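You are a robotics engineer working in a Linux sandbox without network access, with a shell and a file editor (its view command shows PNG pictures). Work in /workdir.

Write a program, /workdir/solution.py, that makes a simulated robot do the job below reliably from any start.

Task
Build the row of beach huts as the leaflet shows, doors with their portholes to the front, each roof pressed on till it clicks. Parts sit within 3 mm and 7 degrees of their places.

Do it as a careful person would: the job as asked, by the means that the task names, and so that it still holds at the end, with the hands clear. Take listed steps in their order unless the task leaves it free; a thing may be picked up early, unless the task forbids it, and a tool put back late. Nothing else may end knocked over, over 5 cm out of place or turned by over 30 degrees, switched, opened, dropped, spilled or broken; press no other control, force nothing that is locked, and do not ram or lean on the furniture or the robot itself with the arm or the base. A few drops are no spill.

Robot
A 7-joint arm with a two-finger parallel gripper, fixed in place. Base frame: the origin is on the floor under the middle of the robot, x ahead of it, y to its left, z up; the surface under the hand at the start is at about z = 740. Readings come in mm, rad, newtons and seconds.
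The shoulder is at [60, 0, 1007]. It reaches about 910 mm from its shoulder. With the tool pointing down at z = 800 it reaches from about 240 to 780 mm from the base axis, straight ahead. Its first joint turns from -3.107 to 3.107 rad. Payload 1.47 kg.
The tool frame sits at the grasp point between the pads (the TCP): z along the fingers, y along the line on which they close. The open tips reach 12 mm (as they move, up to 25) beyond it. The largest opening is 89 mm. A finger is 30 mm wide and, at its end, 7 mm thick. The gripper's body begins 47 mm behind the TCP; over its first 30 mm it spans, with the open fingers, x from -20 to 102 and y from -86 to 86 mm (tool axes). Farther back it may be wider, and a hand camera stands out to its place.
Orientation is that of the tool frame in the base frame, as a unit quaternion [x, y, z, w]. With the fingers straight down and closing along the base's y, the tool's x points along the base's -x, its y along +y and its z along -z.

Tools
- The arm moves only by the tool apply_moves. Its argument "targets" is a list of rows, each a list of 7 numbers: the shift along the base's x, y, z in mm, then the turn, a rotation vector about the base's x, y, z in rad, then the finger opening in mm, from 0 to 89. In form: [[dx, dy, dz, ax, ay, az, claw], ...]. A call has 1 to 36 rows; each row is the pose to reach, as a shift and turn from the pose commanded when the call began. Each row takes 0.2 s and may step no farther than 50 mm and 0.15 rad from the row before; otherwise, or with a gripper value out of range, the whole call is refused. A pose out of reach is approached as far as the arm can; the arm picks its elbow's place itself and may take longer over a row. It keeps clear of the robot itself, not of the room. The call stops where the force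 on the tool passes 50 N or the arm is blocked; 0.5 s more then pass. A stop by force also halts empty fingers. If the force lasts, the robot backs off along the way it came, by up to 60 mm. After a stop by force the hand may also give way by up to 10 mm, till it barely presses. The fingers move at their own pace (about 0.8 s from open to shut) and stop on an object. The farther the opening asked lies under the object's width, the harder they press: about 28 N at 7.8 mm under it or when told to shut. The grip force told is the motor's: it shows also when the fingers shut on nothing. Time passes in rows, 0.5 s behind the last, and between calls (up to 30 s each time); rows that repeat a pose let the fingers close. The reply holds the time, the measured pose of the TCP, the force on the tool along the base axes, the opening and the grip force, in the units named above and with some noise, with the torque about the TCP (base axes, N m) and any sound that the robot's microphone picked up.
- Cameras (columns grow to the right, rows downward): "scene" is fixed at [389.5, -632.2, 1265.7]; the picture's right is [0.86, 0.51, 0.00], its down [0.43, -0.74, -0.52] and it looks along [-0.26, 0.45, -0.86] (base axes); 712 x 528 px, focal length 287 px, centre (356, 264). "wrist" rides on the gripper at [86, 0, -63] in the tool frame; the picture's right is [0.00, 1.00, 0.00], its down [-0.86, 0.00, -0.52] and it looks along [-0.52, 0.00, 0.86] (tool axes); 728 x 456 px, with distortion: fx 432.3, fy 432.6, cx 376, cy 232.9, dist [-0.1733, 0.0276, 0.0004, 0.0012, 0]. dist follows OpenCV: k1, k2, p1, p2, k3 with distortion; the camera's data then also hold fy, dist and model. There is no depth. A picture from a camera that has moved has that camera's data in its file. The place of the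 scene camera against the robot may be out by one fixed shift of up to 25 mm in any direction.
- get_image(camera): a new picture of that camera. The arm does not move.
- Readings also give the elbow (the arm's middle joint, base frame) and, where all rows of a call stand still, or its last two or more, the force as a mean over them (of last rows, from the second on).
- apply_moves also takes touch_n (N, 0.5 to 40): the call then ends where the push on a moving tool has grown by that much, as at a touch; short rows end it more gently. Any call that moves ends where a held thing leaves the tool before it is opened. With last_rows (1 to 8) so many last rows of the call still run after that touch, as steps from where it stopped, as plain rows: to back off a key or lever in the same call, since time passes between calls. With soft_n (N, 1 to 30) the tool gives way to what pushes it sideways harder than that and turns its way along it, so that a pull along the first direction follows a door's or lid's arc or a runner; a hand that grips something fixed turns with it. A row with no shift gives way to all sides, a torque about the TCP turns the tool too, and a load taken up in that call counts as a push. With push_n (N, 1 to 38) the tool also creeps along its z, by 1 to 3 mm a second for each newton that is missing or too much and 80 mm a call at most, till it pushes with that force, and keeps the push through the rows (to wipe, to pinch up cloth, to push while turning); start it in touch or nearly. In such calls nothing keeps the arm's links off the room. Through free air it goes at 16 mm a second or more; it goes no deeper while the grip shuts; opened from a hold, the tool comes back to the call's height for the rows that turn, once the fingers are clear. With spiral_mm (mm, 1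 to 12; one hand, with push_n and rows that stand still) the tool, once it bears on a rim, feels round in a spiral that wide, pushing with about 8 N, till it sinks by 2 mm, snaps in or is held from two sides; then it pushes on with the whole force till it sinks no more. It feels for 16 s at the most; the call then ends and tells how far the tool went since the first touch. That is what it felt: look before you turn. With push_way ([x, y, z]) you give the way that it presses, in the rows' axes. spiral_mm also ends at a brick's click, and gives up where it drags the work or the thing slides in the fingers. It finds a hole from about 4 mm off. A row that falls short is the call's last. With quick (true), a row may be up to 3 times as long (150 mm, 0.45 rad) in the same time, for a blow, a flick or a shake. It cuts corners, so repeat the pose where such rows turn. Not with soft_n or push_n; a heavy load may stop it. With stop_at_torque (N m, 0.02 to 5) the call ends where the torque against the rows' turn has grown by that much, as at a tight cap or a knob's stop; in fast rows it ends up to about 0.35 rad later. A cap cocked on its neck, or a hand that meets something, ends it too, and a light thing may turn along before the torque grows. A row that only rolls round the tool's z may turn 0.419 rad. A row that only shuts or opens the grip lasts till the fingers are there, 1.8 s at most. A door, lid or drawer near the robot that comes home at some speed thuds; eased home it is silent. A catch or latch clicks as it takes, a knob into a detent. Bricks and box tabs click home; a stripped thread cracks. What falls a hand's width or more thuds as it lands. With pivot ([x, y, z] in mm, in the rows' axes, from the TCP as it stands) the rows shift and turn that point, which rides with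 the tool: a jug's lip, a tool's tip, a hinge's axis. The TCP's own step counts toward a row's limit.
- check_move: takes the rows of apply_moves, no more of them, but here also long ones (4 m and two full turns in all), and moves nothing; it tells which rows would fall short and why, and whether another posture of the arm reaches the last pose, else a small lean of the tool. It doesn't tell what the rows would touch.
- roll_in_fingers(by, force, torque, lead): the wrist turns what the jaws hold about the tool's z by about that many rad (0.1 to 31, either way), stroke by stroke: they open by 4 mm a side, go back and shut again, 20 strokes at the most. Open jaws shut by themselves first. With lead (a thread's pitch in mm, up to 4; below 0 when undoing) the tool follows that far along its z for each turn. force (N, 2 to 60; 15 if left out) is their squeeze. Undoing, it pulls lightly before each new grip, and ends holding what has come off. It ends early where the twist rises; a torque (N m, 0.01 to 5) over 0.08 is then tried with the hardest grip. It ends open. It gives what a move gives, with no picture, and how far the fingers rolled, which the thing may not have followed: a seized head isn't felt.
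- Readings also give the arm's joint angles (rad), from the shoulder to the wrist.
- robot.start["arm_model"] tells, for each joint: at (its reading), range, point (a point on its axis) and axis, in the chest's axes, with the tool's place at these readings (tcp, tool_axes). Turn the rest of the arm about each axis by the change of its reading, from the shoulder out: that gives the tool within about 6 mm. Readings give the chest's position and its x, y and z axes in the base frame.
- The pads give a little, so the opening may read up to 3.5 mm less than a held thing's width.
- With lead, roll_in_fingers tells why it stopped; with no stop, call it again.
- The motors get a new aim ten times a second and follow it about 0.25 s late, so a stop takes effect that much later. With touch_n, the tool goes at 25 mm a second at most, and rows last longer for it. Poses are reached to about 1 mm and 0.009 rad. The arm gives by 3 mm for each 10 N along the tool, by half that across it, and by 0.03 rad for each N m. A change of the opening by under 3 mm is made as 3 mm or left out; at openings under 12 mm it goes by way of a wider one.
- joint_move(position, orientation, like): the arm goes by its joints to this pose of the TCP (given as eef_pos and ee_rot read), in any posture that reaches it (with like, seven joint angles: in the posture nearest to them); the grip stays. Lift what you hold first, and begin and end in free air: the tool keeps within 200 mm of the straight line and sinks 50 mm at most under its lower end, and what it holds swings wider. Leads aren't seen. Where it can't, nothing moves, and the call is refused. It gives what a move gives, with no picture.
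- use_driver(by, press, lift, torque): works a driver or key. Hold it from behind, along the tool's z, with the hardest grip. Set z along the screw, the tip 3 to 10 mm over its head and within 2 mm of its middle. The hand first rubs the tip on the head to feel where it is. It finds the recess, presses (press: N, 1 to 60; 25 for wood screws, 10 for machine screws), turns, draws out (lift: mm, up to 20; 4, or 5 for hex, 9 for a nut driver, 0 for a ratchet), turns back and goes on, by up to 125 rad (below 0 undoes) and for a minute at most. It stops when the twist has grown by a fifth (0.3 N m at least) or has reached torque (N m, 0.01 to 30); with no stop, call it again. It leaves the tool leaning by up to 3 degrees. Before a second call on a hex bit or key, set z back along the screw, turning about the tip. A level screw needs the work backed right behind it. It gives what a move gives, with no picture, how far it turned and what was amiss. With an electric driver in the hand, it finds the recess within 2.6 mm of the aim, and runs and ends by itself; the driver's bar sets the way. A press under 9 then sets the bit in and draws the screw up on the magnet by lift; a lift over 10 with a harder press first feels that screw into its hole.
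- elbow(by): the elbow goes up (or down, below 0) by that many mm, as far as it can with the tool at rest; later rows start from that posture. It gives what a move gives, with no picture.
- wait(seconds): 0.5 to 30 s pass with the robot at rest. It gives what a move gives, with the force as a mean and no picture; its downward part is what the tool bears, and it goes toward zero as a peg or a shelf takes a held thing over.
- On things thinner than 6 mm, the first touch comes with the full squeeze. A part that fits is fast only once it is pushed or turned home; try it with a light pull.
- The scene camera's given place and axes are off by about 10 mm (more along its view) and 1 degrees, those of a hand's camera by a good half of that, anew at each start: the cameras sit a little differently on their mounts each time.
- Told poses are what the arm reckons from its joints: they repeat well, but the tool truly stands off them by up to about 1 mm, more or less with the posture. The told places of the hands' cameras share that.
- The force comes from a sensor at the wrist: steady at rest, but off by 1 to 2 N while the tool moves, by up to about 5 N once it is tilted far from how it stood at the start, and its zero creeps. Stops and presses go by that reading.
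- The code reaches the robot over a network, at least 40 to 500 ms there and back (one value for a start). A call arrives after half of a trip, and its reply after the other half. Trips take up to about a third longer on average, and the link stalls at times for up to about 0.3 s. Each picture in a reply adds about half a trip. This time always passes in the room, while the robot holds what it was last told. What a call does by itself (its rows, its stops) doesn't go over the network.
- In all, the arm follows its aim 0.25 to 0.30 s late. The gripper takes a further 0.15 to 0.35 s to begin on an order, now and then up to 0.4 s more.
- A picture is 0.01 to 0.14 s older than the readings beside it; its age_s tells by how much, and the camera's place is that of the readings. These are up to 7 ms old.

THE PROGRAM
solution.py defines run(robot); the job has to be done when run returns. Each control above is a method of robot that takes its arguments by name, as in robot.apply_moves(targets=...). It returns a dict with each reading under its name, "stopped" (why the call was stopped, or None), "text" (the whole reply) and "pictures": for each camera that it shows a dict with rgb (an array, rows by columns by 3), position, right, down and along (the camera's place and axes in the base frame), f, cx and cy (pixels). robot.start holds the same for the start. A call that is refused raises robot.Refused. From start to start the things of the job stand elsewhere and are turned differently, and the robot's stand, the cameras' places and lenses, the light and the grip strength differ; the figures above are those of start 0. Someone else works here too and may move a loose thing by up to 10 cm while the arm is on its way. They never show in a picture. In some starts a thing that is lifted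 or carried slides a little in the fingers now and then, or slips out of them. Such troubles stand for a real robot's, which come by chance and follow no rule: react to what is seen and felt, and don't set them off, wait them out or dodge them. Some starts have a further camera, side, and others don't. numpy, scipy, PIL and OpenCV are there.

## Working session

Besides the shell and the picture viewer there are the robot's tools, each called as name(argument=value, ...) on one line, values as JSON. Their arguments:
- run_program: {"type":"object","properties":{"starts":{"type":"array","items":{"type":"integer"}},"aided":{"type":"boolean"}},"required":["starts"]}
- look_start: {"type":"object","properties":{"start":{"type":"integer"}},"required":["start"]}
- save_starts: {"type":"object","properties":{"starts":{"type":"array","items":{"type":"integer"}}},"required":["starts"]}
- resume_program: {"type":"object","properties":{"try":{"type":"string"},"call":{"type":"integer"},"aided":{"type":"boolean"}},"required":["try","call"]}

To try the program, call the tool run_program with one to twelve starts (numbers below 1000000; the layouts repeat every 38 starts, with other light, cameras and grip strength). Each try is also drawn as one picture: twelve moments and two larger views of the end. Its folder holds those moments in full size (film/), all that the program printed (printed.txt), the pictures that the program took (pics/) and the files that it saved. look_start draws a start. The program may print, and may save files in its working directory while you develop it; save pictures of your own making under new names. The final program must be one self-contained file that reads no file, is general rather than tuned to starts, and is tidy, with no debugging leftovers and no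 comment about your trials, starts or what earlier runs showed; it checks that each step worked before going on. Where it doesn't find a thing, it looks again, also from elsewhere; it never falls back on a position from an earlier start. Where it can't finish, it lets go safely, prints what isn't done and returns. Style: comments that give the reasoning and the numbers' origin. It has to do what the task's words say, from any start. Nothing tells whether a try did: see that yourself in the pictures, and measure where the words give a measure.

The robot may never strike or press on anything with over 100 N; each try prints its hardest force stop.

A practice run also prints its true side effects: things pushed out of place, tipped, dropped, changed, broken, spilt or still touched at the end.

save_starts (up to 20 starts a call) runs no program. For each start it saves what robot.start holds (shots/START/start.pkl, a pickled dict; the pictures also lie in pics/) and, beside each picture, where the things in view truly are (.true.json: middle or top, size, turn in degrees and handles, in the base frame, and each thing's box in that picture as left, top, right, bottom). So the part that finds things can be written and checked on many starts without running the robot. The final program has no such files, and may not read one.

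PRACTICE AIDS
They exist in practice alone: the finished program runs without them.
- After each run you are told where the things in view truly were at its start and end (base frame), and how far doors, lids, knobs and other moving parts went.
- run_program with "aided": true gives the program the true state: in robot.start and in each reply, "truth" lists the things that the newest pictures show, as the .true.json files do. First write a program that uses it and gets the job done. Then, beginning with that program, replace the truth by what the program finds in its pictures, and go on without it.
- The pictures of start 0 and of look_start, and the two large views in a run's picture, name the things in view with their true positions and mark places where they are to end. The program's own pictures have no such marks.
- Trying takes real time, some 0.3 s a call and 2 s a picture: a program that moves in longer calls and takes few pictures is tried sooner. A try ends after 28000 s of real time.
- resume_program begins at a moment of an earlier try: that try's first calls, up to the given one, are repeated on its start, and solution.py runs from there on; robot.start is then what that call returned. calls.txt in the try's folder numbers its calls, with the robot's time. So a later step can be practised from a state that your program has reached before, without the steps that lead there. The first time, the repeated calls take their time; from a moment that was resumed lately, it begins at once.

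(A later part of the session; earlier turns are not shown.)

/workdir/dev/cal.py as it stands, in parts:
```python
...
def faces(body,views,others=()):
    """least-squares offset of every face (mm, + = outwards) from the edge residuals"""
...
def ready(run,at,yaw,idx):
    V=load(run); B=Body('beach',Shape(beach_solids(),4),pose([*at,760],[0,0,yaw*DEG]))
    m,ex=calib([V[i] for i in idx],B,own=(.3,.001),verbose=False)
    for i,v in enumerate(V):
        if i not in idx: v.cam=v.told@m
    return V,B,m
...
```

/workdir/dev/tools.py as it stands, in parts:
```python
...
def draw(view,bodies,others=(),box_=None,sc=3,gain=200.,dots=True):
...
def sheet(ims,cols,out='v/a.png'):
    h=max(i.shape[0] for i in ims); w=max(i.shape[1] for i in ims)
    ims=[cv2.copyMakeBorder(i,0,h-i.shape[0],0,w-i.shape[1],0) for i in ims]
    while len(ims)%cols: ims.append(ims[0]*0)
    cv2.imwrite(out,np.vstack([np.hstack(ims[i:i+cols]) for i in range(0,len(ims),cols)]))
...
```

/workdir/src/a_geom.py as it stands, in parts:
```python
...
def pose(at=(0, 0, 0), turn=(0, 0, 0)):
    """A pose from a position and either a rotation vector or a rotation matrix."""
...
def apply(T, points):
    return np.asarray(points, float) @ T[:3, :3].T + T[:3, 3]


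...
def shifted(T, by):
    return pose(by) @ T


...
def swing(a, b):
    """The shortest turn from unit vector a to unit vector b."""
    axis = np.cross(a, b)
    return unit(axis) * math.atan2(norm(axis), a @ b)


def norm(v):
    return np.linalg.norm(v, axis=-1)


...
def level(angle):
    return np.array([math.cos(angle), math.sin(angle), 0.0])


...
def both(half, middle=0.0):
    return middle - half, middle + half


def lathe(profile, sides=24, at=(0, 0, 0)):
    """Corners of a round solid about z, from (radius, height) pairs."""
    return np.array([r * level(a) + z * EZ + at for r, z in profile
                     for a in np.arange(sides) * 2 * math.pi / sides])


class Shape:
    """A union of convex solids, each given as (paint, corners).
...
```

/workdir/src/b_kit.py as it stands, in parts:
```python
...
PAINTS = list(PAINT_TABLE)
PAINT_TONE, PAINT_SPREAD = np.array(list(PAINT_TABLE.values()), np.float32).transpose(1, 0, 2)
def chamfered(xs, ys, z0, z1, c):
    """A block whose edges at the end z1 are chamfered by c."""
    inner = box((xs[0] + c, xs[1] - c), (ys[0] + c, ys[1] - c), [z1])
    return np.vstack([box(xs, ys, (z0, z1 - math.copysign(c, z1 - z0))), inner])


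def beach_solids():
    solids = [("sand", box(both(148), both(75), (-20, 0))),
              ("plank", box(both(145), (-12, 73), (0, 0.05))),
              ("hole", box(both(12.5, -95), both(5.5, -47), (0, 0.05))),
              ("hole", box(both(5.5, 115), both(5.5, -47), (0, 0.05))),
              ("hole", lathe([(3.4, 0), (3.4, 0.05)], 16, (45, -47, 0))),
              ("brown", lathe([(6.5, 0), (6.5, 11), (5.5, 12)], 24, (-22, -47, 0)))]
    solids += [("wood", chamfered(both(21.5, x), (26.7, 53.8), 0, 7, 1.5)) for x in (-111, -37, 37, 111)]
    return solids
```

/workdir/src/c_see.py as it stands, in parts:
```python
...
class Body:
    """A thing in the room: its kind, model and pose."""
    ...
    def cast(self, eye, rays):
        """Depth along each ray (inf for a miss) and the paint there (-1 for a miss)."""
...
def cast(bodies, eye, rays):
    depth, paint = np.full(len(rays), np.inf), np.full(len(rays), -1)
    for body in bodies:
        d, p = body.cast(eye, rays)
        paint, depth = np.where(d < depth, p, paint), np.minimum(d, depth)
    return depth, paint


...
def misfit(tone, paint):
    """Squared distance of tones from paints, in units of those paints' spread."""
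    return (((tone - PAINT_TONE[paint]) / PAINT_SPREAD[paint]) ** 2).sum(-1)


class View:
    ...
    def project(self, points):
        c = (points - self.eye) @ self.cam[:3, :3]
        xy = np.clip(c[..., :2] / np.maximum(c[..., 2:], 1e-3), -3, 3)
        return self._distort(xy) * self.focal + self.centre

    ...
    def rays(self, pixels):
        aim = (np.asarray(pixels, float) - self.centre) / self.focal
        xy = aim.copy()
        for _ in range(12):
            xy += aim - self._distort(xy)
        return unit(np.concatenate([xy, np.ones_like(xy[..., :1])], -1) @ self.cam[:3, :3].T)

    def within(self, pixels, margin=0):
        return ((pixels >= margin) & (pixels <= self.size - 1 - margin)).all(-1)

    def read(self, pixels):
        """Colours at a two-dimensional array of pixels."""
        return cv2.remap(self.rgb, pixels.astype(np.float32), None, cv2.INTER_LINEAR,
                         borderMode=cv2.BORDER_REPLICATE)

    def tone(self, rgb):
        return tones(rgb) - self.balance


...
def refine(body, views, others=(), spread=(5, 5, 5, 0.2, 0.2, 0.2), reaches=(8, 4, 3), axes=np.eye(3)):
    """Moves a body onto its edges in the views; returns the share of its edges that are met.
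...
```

View /workdir/v/a.png

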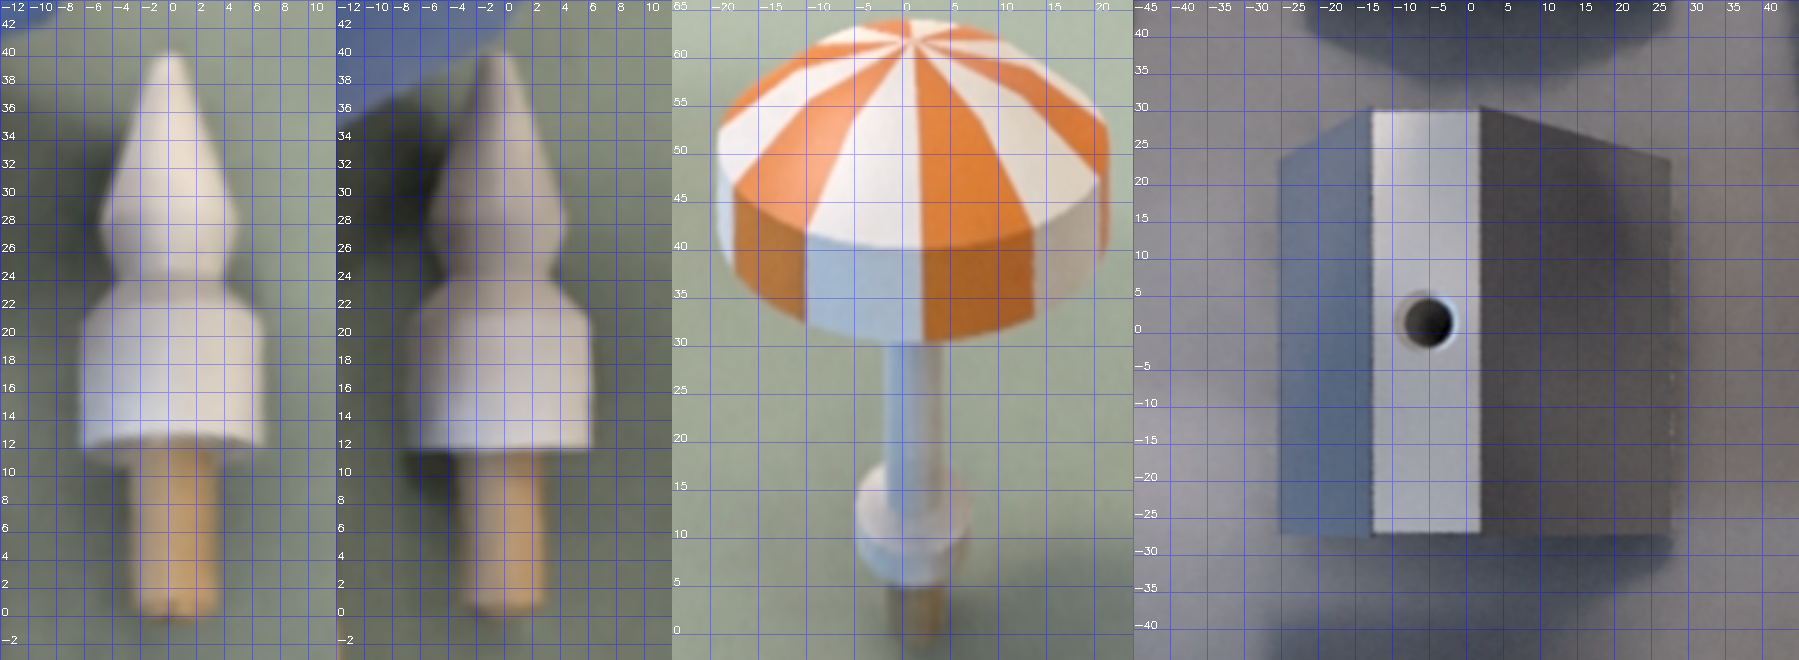

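```bash
cd /workdir; python3 - <<'E'
s=open('src/b_kit.py').read()
s=s[:s.index('def beach_solids')]+'''def facing(corners, axis):
    """Corners of a solid that was made about z, turned so that its z lies along axis."""
    return apply(pose(turn=swing(EZ, axis)), corners)


def ball(radius, at):
    return lathe([(radius * math.sin(a), -radius * math.cos(a)) for a in np.arange(0.3, 3, 0.51)], 12, at)


def peg(radius, length):
    return lathe([(radius - 0.8, -length), (radius, 0.8 - length), (radius, 0)], 20)


def sector(profile, start, end, pieces):
    return np.array([r * level(a) + z * EZ for r, z in profile
                     for a in np.linspace(start, end, pieces + 1)])


HUT_X = (-111, -37, 37, 111)


def beach_solids():
    solids = [("sand", box(both(148), both(75), (-20, 0))),
              ("plank", box(both(145), (-12, 73), (0, 0.15))),
              ("hole", box(both(12.5, -95), both(5.5, -47), (0, 0.05))),
              ("hole", box(both(5.5, 115), both(5.5, -47), (0, 0.05))),
              ("hole", lathe([(3.4, 0), (3.4, 0.05)], 16, (45, -47, 0))),
              ("brown", lathe([(6.7, 0), (6.7, 11.2), (5.7, 12.2)], 24, (-22, -47, 0)))]
    return solids + [("wood", chamfered(both(21.5, x), (26.6, 53.7), 0, 6.6, 1.2)) for x in HUT_X]


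def hut_solids(colour):
    solids = [(colour, box(both(22), (22, 26), (0, 52)))]
    solids += [("white", box(both(3, x), (26, 26.3), (0, 52))) for x in (-14, 0, 14)]
    for s in (-1, 1):
        solids += [(colour, box((22 * s, 26 * s), both(26), (0, 52))),
                   (colour, box((13 * s, 22 * s), (-26, -23.2), (0, 51.6))),
                   (colour, box((16 * s, 22 * s), (-17.2, -14.2), (0, 51.6))),
                   (colour, box((16 * s, 22 * s), (13.8, 16.8), (0, 51.6))),
                   ("white", box((13 * s, 17 * s), (-26.3, -26), (0, 52)))]
        solids += [("white", box((26 * s, 26.3 * s), both(3, y), (0, 52))) for y in (-14, 0, 14)]
    return solids


def door_solids(colour):
    def disc(radius, proud):
        return facing(lathe([(radius, 2.5), (radius, 2.5 + proud)], 20), -EY) + 35 * EZ
    return [(colour, box(both(21.5), both(2.5), (0, 51))),
            ("white", disc(7.5, 0.05)), ("slate", disc(5, 0.1))]


def roof_solids():
    return [("slate", np.vstack([box(both(30), both(28.5), (0, 2)), box(both(7.2), both(28.5), [22])])),
            ("white", box(both(7.2), both(28.5), (22, 22.2))),
            ("hole", lathe([(3.4, 22.2), (3.4, 22.25)], 16)),
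            ("slate", chamfered(both(21.5), both(13.5), 0, -7, 1.2))]


def finial_solids():
    return [("wood", peg(3, 12)),
            ("white", lathe([(6.5, 0), (6.5, 9), (3.8, 12)])),
            ("white", lathe([(3.8, 12), (4.8, 16), (0.9, 28)], 20))]


def parasol_solids():
    canopy = [(0, 33), (20, 33), (20, 41), (12, 47.5), (0, 51)]
    return [("wood", peg(3, 10)), ("white", lathe([(6, 0), (6, 3)], 20)),
            ("white", lathe([(3, 3), (3, 33)], 16))] + [
        (("white", "orange")[i % 2], sector(canopy, 30 * DEG * i, 30 * DEG * (i + 1), 3))
        for i in range(12)]


def buoy_solids():
    tube = [(12.5 + 5 * math.cos(a), 5 + 5 * math.sin(a)) for a in np.arange(12) * 30 * DEG]
    return [(("white", "red")[i // 2 % 2], sector(tube, 22.5 * DEG * i, 22.5 * DEG * (i + 1), 1))
            for i in range(16)]


def boat_solids():
    def plan(outline, zs):
        return np.array([(x, s * y, z) for x, y in outline for s in (-1, 1) for z in zs])
    hull = [(-28, 11), (0, 13.5), (8, 12.3), (31, 0.8)]
    deck = [(-26, 9), (0, 11.3), (7.5, 10.2), (26, 0.5)]
    return [("blue", plan(hull, (0, 14))), ("brown", plan(deck, (14, 14.05))),
            ("white", box(both(2.5, -13.5), both(11.5), (14, 14.3))),
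            ("white", box(both(2.5, 5), both(11.5), (14, 14.3))),
            ("wood", chamfered(both(12), both(5), 0, -8, 1))]


def gull_solids():
    body = lathe([(1.5, -7.5), (4, -5.5), (5.5, -1), (4.5, 5), (0.8, 14.5)], 12)
    return [("brown", chamfered(both(5), both(5), 0, -8, 1)),
            ("brown", chamfered(both(7), both(7), 0, 31, 1)),
            ("white", facing(body, EX) + 36 * EZ), ("white", ball(4, (-5.5, 0, 44)))]

'''
open('src/b_kit.py','w').write(s)
E
cat > src/d_find.py <<'E'
class Evidence:
    """Per pixel of a view, the log odds of each paint against the furniture's own colours."""

    def __init__(self, view):
        self.view, self.tone, self.odds = view, view.tone(view.rgb), {}
        self.ground = sum(self._density(PAINTS.index(p)) * share for p, share in GROUND.items())
        self.free = np.ones(self.tone.shape[:2], bool)

    def _density(self, paint):
        # Heavy tails and a floor, since glare and coloured shadows stray far.
        return (1 + misfit(self.tone, paint) / 8) ** -5.5 / PAINT_SPREAD[paint].prod() + 0.3

    def of(self, paint):
        if paint not in self.odds:
            self.odds[paint] = np.clip(np.log(self._density(paint) / self.ground), -3, 3)
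        return np.where(self.free, self.odds[paint], np.minimum(self.odds[paint], 0))


def imprint(view, body, grain):
    """Pixels that a body covers, about grain mm apart, with the paint and depth at each."""
    corners = view.project(apply(body.T, body.shape.all))
    gap = grain * view.focal[0] / norm(body.middle - view.eye)
    low, high = np.maximum(corners.min(0), -50), np.minimum(corners.max(0), view.size + 50)
    pixels = np.mgrid[low[0]:high[0]:gap, low[1]:high[1]:gap].reshape(2, -1).T + gap / 2
    depth, paint = body.cast(view.eye, view.rays(pixels))
    return pixels[paint >= 0], paint[paint >= 0], depth[paint >= 0]


def odds_maps(evidence, shape):
    maps = np.zeros((len(PAINTS), *evidence.free.shape), np.float32)
    for paint in np.unique(shape.paint):
        maps[paint] = evidence.of(paint)
    maps[:, (0, -1)] = maps[:, :, (0, -1)] = 0
    return maps


def colour_score(views, maps, body, shifts, grain):
    """For each shift of the body, the log odds summed over the area (mm2) that it covers."""
    score = np.zeros(len(shifts))
    for view, odds in zip(views, maps):
        pixels, paint, _ = imprint(view, body, grain)
        slide = view.project(body.middle + shifts) - view.project(body.middle)
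        u, v = (np.clip((pixels[:, i] + slide[:, i, None] + 0.5).astype(int), 0, view.size[i] - 1)
                for i in (0, 1))
        score += odds[paint, v, u].sum(1) * grain ** 2
    return score / len(views)


def search(model, turns, near, evidence, others, floors, span=12, keep=5):
    """The pose of a model near a point that best explains the pictures: (body, score, edges met)."""
    views, shape = [e.view for e in evidence], model.shape
    maps = [odds_maps(e, shape) for e in evidence]
    grain = shape.radius / 11
    steps = np.linspace(-span, span, 9)
    shifts = box(steps, steps, np.array(floors) - floors[0])
    tried = []
    for R in turns:
        at = np.r_[near[:2] - (R @ shape.middle)[:2], floors[0] - (shape.all @ R[2]).min()]
        body = model.at(pose(at, R))
        score = colour_score(views, maps, body, shifts, grain)
        tried.append((score.max(), body.at(shifted(body.T, shifts[score.argmax()]))))
    found = []
    for _, body in sorted(tried, key=lambda t: -t[0])[:keep]:
        met = refine(body, views, others, spread=(5, 5, 4, 0.25, 0.25, 0.25), reaches=(8, 5, 3))
        found.append((body, colour_score(views, maps, body, np.zeros((1, 3)), grain / 1.5)[0], met))
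    return max(found, key=lambda f: max(f[1], 1) * f[2])


def rest_turns(leans, yaws, period=360):
    """Rotations for each lean (a rotation vector in degrees), turned about the vertical."""
    return [(pose(turn=yaw * DEG * EZ) @ pose(turn=np.array(lean) * DEG))[:3, :3]
            for lean in leans for yaw in np.arange(yaws) * period / yaws]

E
cat >> src/b_kit.py <<'E'
GROUND = {"table": 0.3, "felt": 0.3, "wood": 0.15, "sand": 0.05, "plank": 0.05, "black": 0.1, "hole": 0.05}

E
cat > /tmp/fit1.py <<'E'
exec(open('/workdir/dev/cal.py').read())
import time
V,B,m=ready('008_start32',(475,-348),-141,range(12))
W,B2,m2=ready('008_start10',(391,-355),-130,range(3,10)); print(B2.T[:3,3],m2[:3,3])
J=[('hut',hut_solids('green'),V,[12,13,14,15],(539,-25),rest_turns([(0,0,0)],24),[748]),
('door',door_solids('yellow'),V,[20,21,22,23],(293,-477),rest_turns([(0,0,0)],24),[750]),
('roof',roof_solids(),V,[44,45,46,47],(661,-47),rest_turns([(0,0,0)],12,180),[748]),
('boat',boat_solids(),V,[24,25,26,27],(71,-541),rest_turns([(37,0,0),(-37,0,0)],24),[740,748]),
('gull',gull_solids(),V,[28,29,30,31],(2,-509),rest_turns([(0,-86,0)],24),[740]),
('gull2',gull_solids(),W,[23,24,25],(310,-653),rest_turns([(0,0,0)],24),[748]),
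('parasol',parasol_solids(),W,[26,27,28,29],(138,-489),rest_turns([(0,0,0)],6,60),[748]),
('finial',finial_solids(),V,[35,36,37],(29,-549),rest_turns([(90,0,0)],24),[740]),
('buoy',buoy_solids(),V,[21,32,33,34,48,49,50],(245,-626),rest_turns([(0,0,0)],6,90),[748]),
]
res={}
for n,sol,VV,idx,near,turns,fl in J:
    if len(sys.argv)>1 and n not in sys.argv[1:]: continue
    t=time.time(); M=Body(n,Shape(sol),np.eye(4)); t1=time.time()
    vs=[VV[i] for i in idx]; vs=[v for v in vs if v.within(v.project(np.r_[near,760.]),20)]
    b,sc,met=search(M,turns,np.array(near),[Evidence(v) for v in vs],[],fl)
    print('==',n,len(vs),b.middle,Rotation.from_matrix(b.T[:3,:3]).as_euler('xyz',True),'low %.2f'%apply(b.T,b.shape.all)[:,2].min(),round(sc),met.round(2),'t %.2f %.2f'%(t1-t,time.time()-t1),len(M.shape.planes),len(M.shape.edges),len(M.shape.skin))
    if n in('hut','door','roof','boat','gull','gull2'): faces(b,vs)
    res[n]=[draw(v,[b],sc=390) for v in vs[:(2 if len(sys.argv)==1 else 5)]]
sheet(sum(res.values(),[]),5)
E
python3 /tmp/fit1.py
```

```text
[ 390.78 -355.26  761.57] [-1.09 -0.5  -6.08]
== hut 4 [538.11 -24.81 774.16] [ -0.11  -0.1  -74.7 ] low 748.07 7479 0.38 t 0.05 0.75 120 2660 4897
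0 green:  x-22.0>-22.10 y22.0>22.06 z-0.0>0.18 z52.0>52.00 y26.0>25.90 x22.0>22.12
1 white:  x-17.0>-17.37 y26.0>26.02 y26.3>26.19
2 white: 
3 white:  x17.0>16.88
4 green:  x-26.0>-26.08 y-26.0>-25.94 x-22.0>-22.10
5 green:  z51.6>51.57 y-23.2>-23.18 x-13.0>-13.15
6 green:  y-17.2>-17.23 y-14.2>-14.12 x-16.0>-15.96
7 green:  y13.8>13.82 y16.8>16.88
8 white:  y-26.3>-26.20 y-26.0>-25.92
9 white:  x-26.3>-26.51 y-17.0>-17.26 y-11.0>-11.19 x-26.0>-26.30
10 white:  y-3.0>-3.23 y3.0>2.78
11 white:  y11.0>10.78 y17.0>16.75
12 green:  x22.0>22.09 x26.0>25.98
13 green:  x13.0>13.16
14 green:  x16.0>15.99
15 green: 
16 white: 
17 white:  x26.0>26.26 x26.3>26.41
18 white: 
19 white: 
== door 4 [ 292.56 -477.19  776.39] [   0.15   -0.26 -134.94] low 750.79 2744 0.42 t 0.01 0.49 50 284 1179
0 yellow:  x-21.5>-21.45 y-2.5>-2.38 z51.0>50.77 y2.5>2.45 x21.5>21.47
1 white: 
2 slate: 
== roof 4 [654.1  -35.66 762.38] [ 0.13  0.23 43.14] low 747.64 3996 0.28 t 0.02 0.45 42 716 2587
0 slate:  x-30.0>-30.15 (-0.7,-0.0,0.8)+0.14 y-28.5>-28.47 z-0.0>0.13 z22.0>22.21 y28.5>28.56 (0.7,0.0,0.8)+0.13 x30.0>30.51
1 white:  x-7.2>-7.16 z22.0>22.03 z22.2>22.23 x7.2>7.16
2 hole: 
3 slate: 
== boat 4 [  70.54 -541.29  760.02] [ -39.37    1.89 -137.47] low 748.56 2755 0.3 t 0.01 0.58 42 574 1117
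0 blue:  x-28.0>-27.83 (-0.1,-1.0,-0.0)-0.26 (-0.1,1.0,0.0)-0.08 z0.0>-0.50 z14.0>13.87 (0.1,-1.0,0.0)-0.32 (0.4,-0.9,-0.0)-0.08 x31.0>31.07
1 brown:  x-26.0>-25.14 (-0.1,-1.0,-0.0)-0.24 (-0.1,1.0,0.0)+0.03 z14.0>14.10 z14.1>14.01 (0.5,-0.9,-0.0)-0.25
2 white:  x-16.0>-16.04 y-11.5>-11.47 z14.3>14.65 x-11.0>-10.97
3 white:  x2.5>2.09 x7.5>7.09
4 wood:  (-0.7,-0.0,-0.7)+0.11 (-0.0,-0.7,-0.7)+0.30 z-8.0>-7.63
== gull 4 [   1.48 -509.7   751.59] [  3.14 -86.23  47.52] low 740.71 859 0.39 t 0.02 0.42 132 568 708
0 brown:  (-0.7,-0.0,-0.7)+0.42 y-5.0>-5.05 (-0.0,-0.7,-0.7)+0.26 z-8.0>-8.21 z0.0>0.46 (0.0,0.7,-0.7)+0.17 y5.0>5.02 (0.7,-0.0,-0.7)-0.01 x5.0>4.76
1 brown:  x-7.0>-7.03 y-7.0>-7.06 z-0.0>0.55 z31.0>31.03 (-0.0,0.7,0.7)-0.09 y7.0>7.01 (0.7,-0.0,0.7)+0.02 x7.0>6.98
2 white: 
3 white:  z47.8>47.77
== gull2 3 [ 309.28 -653.79  778.3 ] [ 0.24 -0.01 57.64] low 750.37 431 0.25 t 0.02 0.31 132 568 708
0 brown:  (0.0,0.7,-0.7)+0.10 (0.7,-0.0,-0.7)+0.17
1 brown:  x-7.0>-7.03 (-0.7,-0.0,0.7)+0.07 y-7.0>-7.06 (0.0,-0.7,0.7)+0.11 z-0.0>0.29 z31.0>31.04 (-0.0,0.7,0.7)+0.15 y7.0>7.03 (0.7,-0.0,0.7)+0.08 x7.0>7.11
2 white: 
3 white:  z47.8>47.96
== parasol 4 [ 137.37 -489.48  781.45] [ 0.13 -0.01 48.94] low 750.94 2770 0.47 t 0.04 0.54 226 1783 1555
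== finial 3 [  28.56 -549.23  746.73] [89.59 -0.08 38.27] low 740.18 392 0.5 t 0.02 0.31 134 660 304
== buoy 7 [ 244.33 -626.03  753.36] [-0.14  0.32 34.55] low 748.28 1352 0.57 t 0.04 0.87 224 1312 810
```

View /workdir/v/a.png

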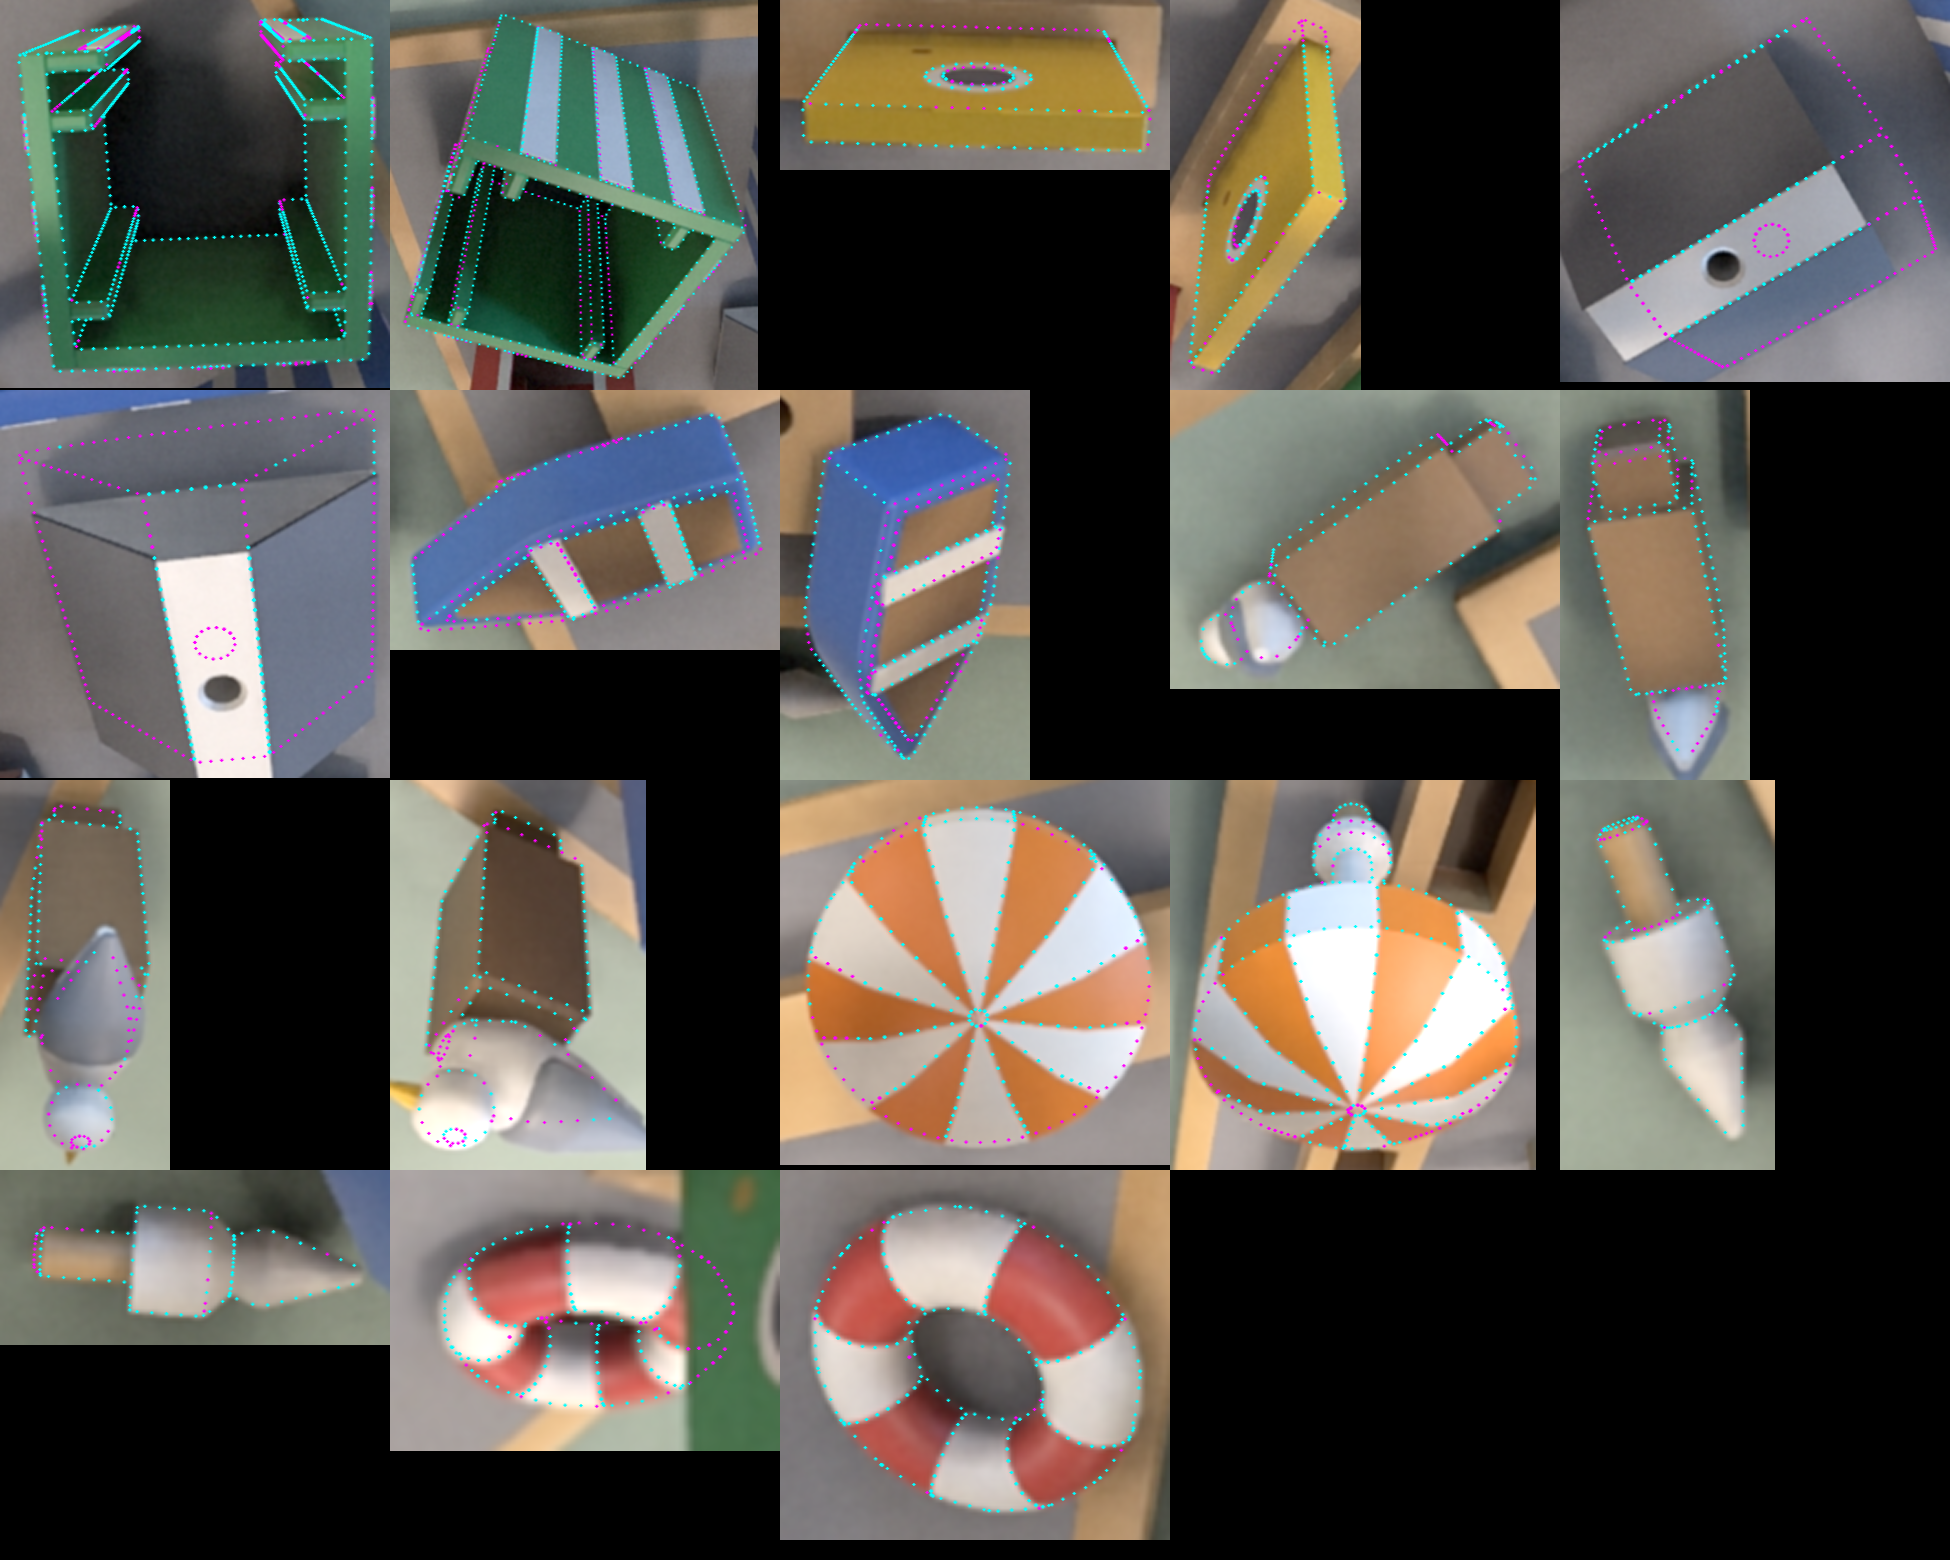

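```bash
cd /workdir; ls; wc -l src/*.py dev/*.py; ls runs; cat src/a_geom.py
```

```text
dev
pics
runs
shots
solution.py
src
start0
v
  153 src/a_geom.py
  124 src/b_kit.py
  225 src/c_see.py
   73 src/d_find.py
   62 dev/cal.py
   17 dev/cam.py
   11 dev/crops.py
   72 dev/lib0.py
   11 dev/mont.py
   16 dev/rect.py
   23 dev/tools.py
  787 total
002_start1
004_start1
005_start1
006_start6
007_start6
008_start10
008_start32
import itertools
import math

import cv2
import numpy as np
from scipy.spatial import ConvexHull
from scipy.spatial.transform import Rotation

# ----------------------------------------------------------------------------------------
# Poses (4 x 4 matrices, mm and rad) and solid models
# ----------------------------------------------------------------------------------------

EX, EY, EZ = np.eye(3)
DEG = math.pi / 180


def pose(at=(0, 0, 0), turn=(0, 0, 0)):
    """A pose from a position and either a rotation vector or a rotation matrix."""
    T = np.eye(4)
    turn = np.asarray(turn, float)
    T[:3, :3] = turn if turn.ndim == 2 else cv2.Rodrigues(turn)[0]
    T[:3, 3] = at
    return T


def apply(T, points):
    return np.asarray(points, float) @ T[:3, :3].T + T[:3, 3]


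def inverse(T):
    return pose(-T[:3, :3].T @ T[:3, 3], T[:3, :3].T)


def shifted(T, by):
    return pose(by) @ T


def turned(T, turn, about):
    """T turned by a rotation vector (outer axes) about a point."""
    return pose(about, turn) @ pose(-np.asarray(about, float)) @ T


def turn_between(A, B):
    """The rotation vector (outer axes) that takes A's axes to B's."""
    return Rotation.from_matrix(B[:3, :3] @ A[:3, :3].T).as_rotvec()


def swing(a, b):
    """The shortest turn from unit vector a to unit vector b."""
    axis = np.cross(a, b)
    return unit(axis) * math.atan2(norm(axis), a @ b)


def norm(v):
    return np.linalg.norm(v, axis=-1)


def unit(v):
    return v / (norm(v)[..., None] + 1e-12)


def heading(v):
    return math.atan2(v[1], v[0])


def level(angle):
    return np.array([math.cos(angle), math.sin(angle), 0.0])


def box(xs, ys, zs):
    return np.array(list(itertools.product(xs, ys, zs)), float)


def both(half, middle=0.0):
    return middle - half, middle + half


def lathe(profile, sides=24, at=(0, 0, 0)):
    """Corners of a round solid about z, from (radius, height) pairs."""
    return np.array([r * level(a) + z * EZ + at for r, z in profile
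                     for a in np.arange(sides) * 2 * math.pi / sides])


class Shape:
    """A union of convex solids, each given as (paint, corners).

    A solid under 0.5 mm thick stands for paint or for a hole's mouth: it is seen, not felt.
    """

    def __init__(self, solids, step=2.0):
        planes, self.first, self.paint, self.corners, edges, skin = [], [], [], [], [], []
        for paint, corners in solids:
            hull = ConvexHull(corners)
            _, keep, face = np.unique(hull.equations.round(4) + 0.0, axis=0,
                                      return_index=True, return_inverse=True)
            self.first.append(len(planes))
            planes += list(hull.equations[keep])
            self.paint += [PAINTS.index(paint)] * len(keep)
            self.corners.append(hull.points[hull.vertices])
            edges += self._edge_samples(hull, face.ravel(), step)
            skin.append(self._skin_samples(hull, 1.5 * step))
        self.planes = np.array(planes, np.float32)
        self.paint = np.array(self.paint)
        self.edges = np.array(edges)
        self.all = np.vstack(self.corners)
        self.middle = (self.all.min(0) + self.all.max(0)) / 2
        self.radius = norm(self.all - self.middle).max()
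        skin = np.vstack(skin)
        skin = skin[self.distance(skin) > -0.4]
        self.skin = skin[np.unique((skin / step).round(), axis=0, return_index=True)[1]]

    @staticmethod
    def _edge_samples(hull, face, step):
        """Rows of (point, direction, normal of one face, normal of the other)."""
        rows = []
        for i, (corners, neighbours) in enumerate(zip(hull.simplices, hull.neighbors)):
            for k, j in enumerate(neighbours):
                if j > i and face[i] != face[j]:
                    a, b = hull.points[np.delete(corners, k)]
                    count = round(norm(b - a) / step + 0.25)
                    rows += [(a + (b - a) * (m + 0.5) / count, unit(b - a),
                              hull.equations[i, :3], hull.equations[j, :3]) for m in range(count)]
        return rows

    @staticmethod
    def _skin_samples(hull, step):
        points = []
        for a, b, c in hull.points[hull.simplices]:
            n = math.ceil(max(norm(b - a), norm(c - a), norm(c - b)) / step)
            u, v = np.mgrid[:n + 1, :n + 1].reshape(2, -1, 1) / n
            points.append((a + u * (b - a) + v * (c - a))[(u + v)[:, 0] <= 1 + 1e-9])
        return np.vstack(points)

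    def distance(self, points):
        """Signed distance; past a corner it errs on the small, safe side."""
        side = self.planes[:, :3] @ points.astype(np.float32).T + self.planes[:, 3:]
        return np.min([s.max(0) for s in np.split(side, self.first[1:])], axis=0)

    def cast(self, origin, rays):
        """Depth along each unit ray (inf for a miss) and the index of the face that it hits."""
        depth, face = np.full(len(rays), np.inf, np.float32), np.full(len(rays), -1)
        rays = np.ascontiguousarray(rays.T, np.float32)
        height = (self.planes[:, :3] @ origin + self.planes[:, 3]).astype(np.float32)[:, None]
        slope = self.planes[:, :3] @ rays
        with np.errstate(divide="ignore", invalid="ignore"):
            meet = -height / slope
        enter, leave = np.where(slope < 0, meet, 0), np.where(slope >= 0, meet, np.inf)
        for a, b in zip(self.first, self.first[1:] + [len(self.planes)]):
            near = enter[a:b].max(0)
            hit = np.flatnonzero((near < leave[a:b].min(0)) & (near < depth) & (near > 0))
            depth[hit], face[hit] = near[hit], a + enter[a:b, hit].argmax(0)
        return depth, face
```

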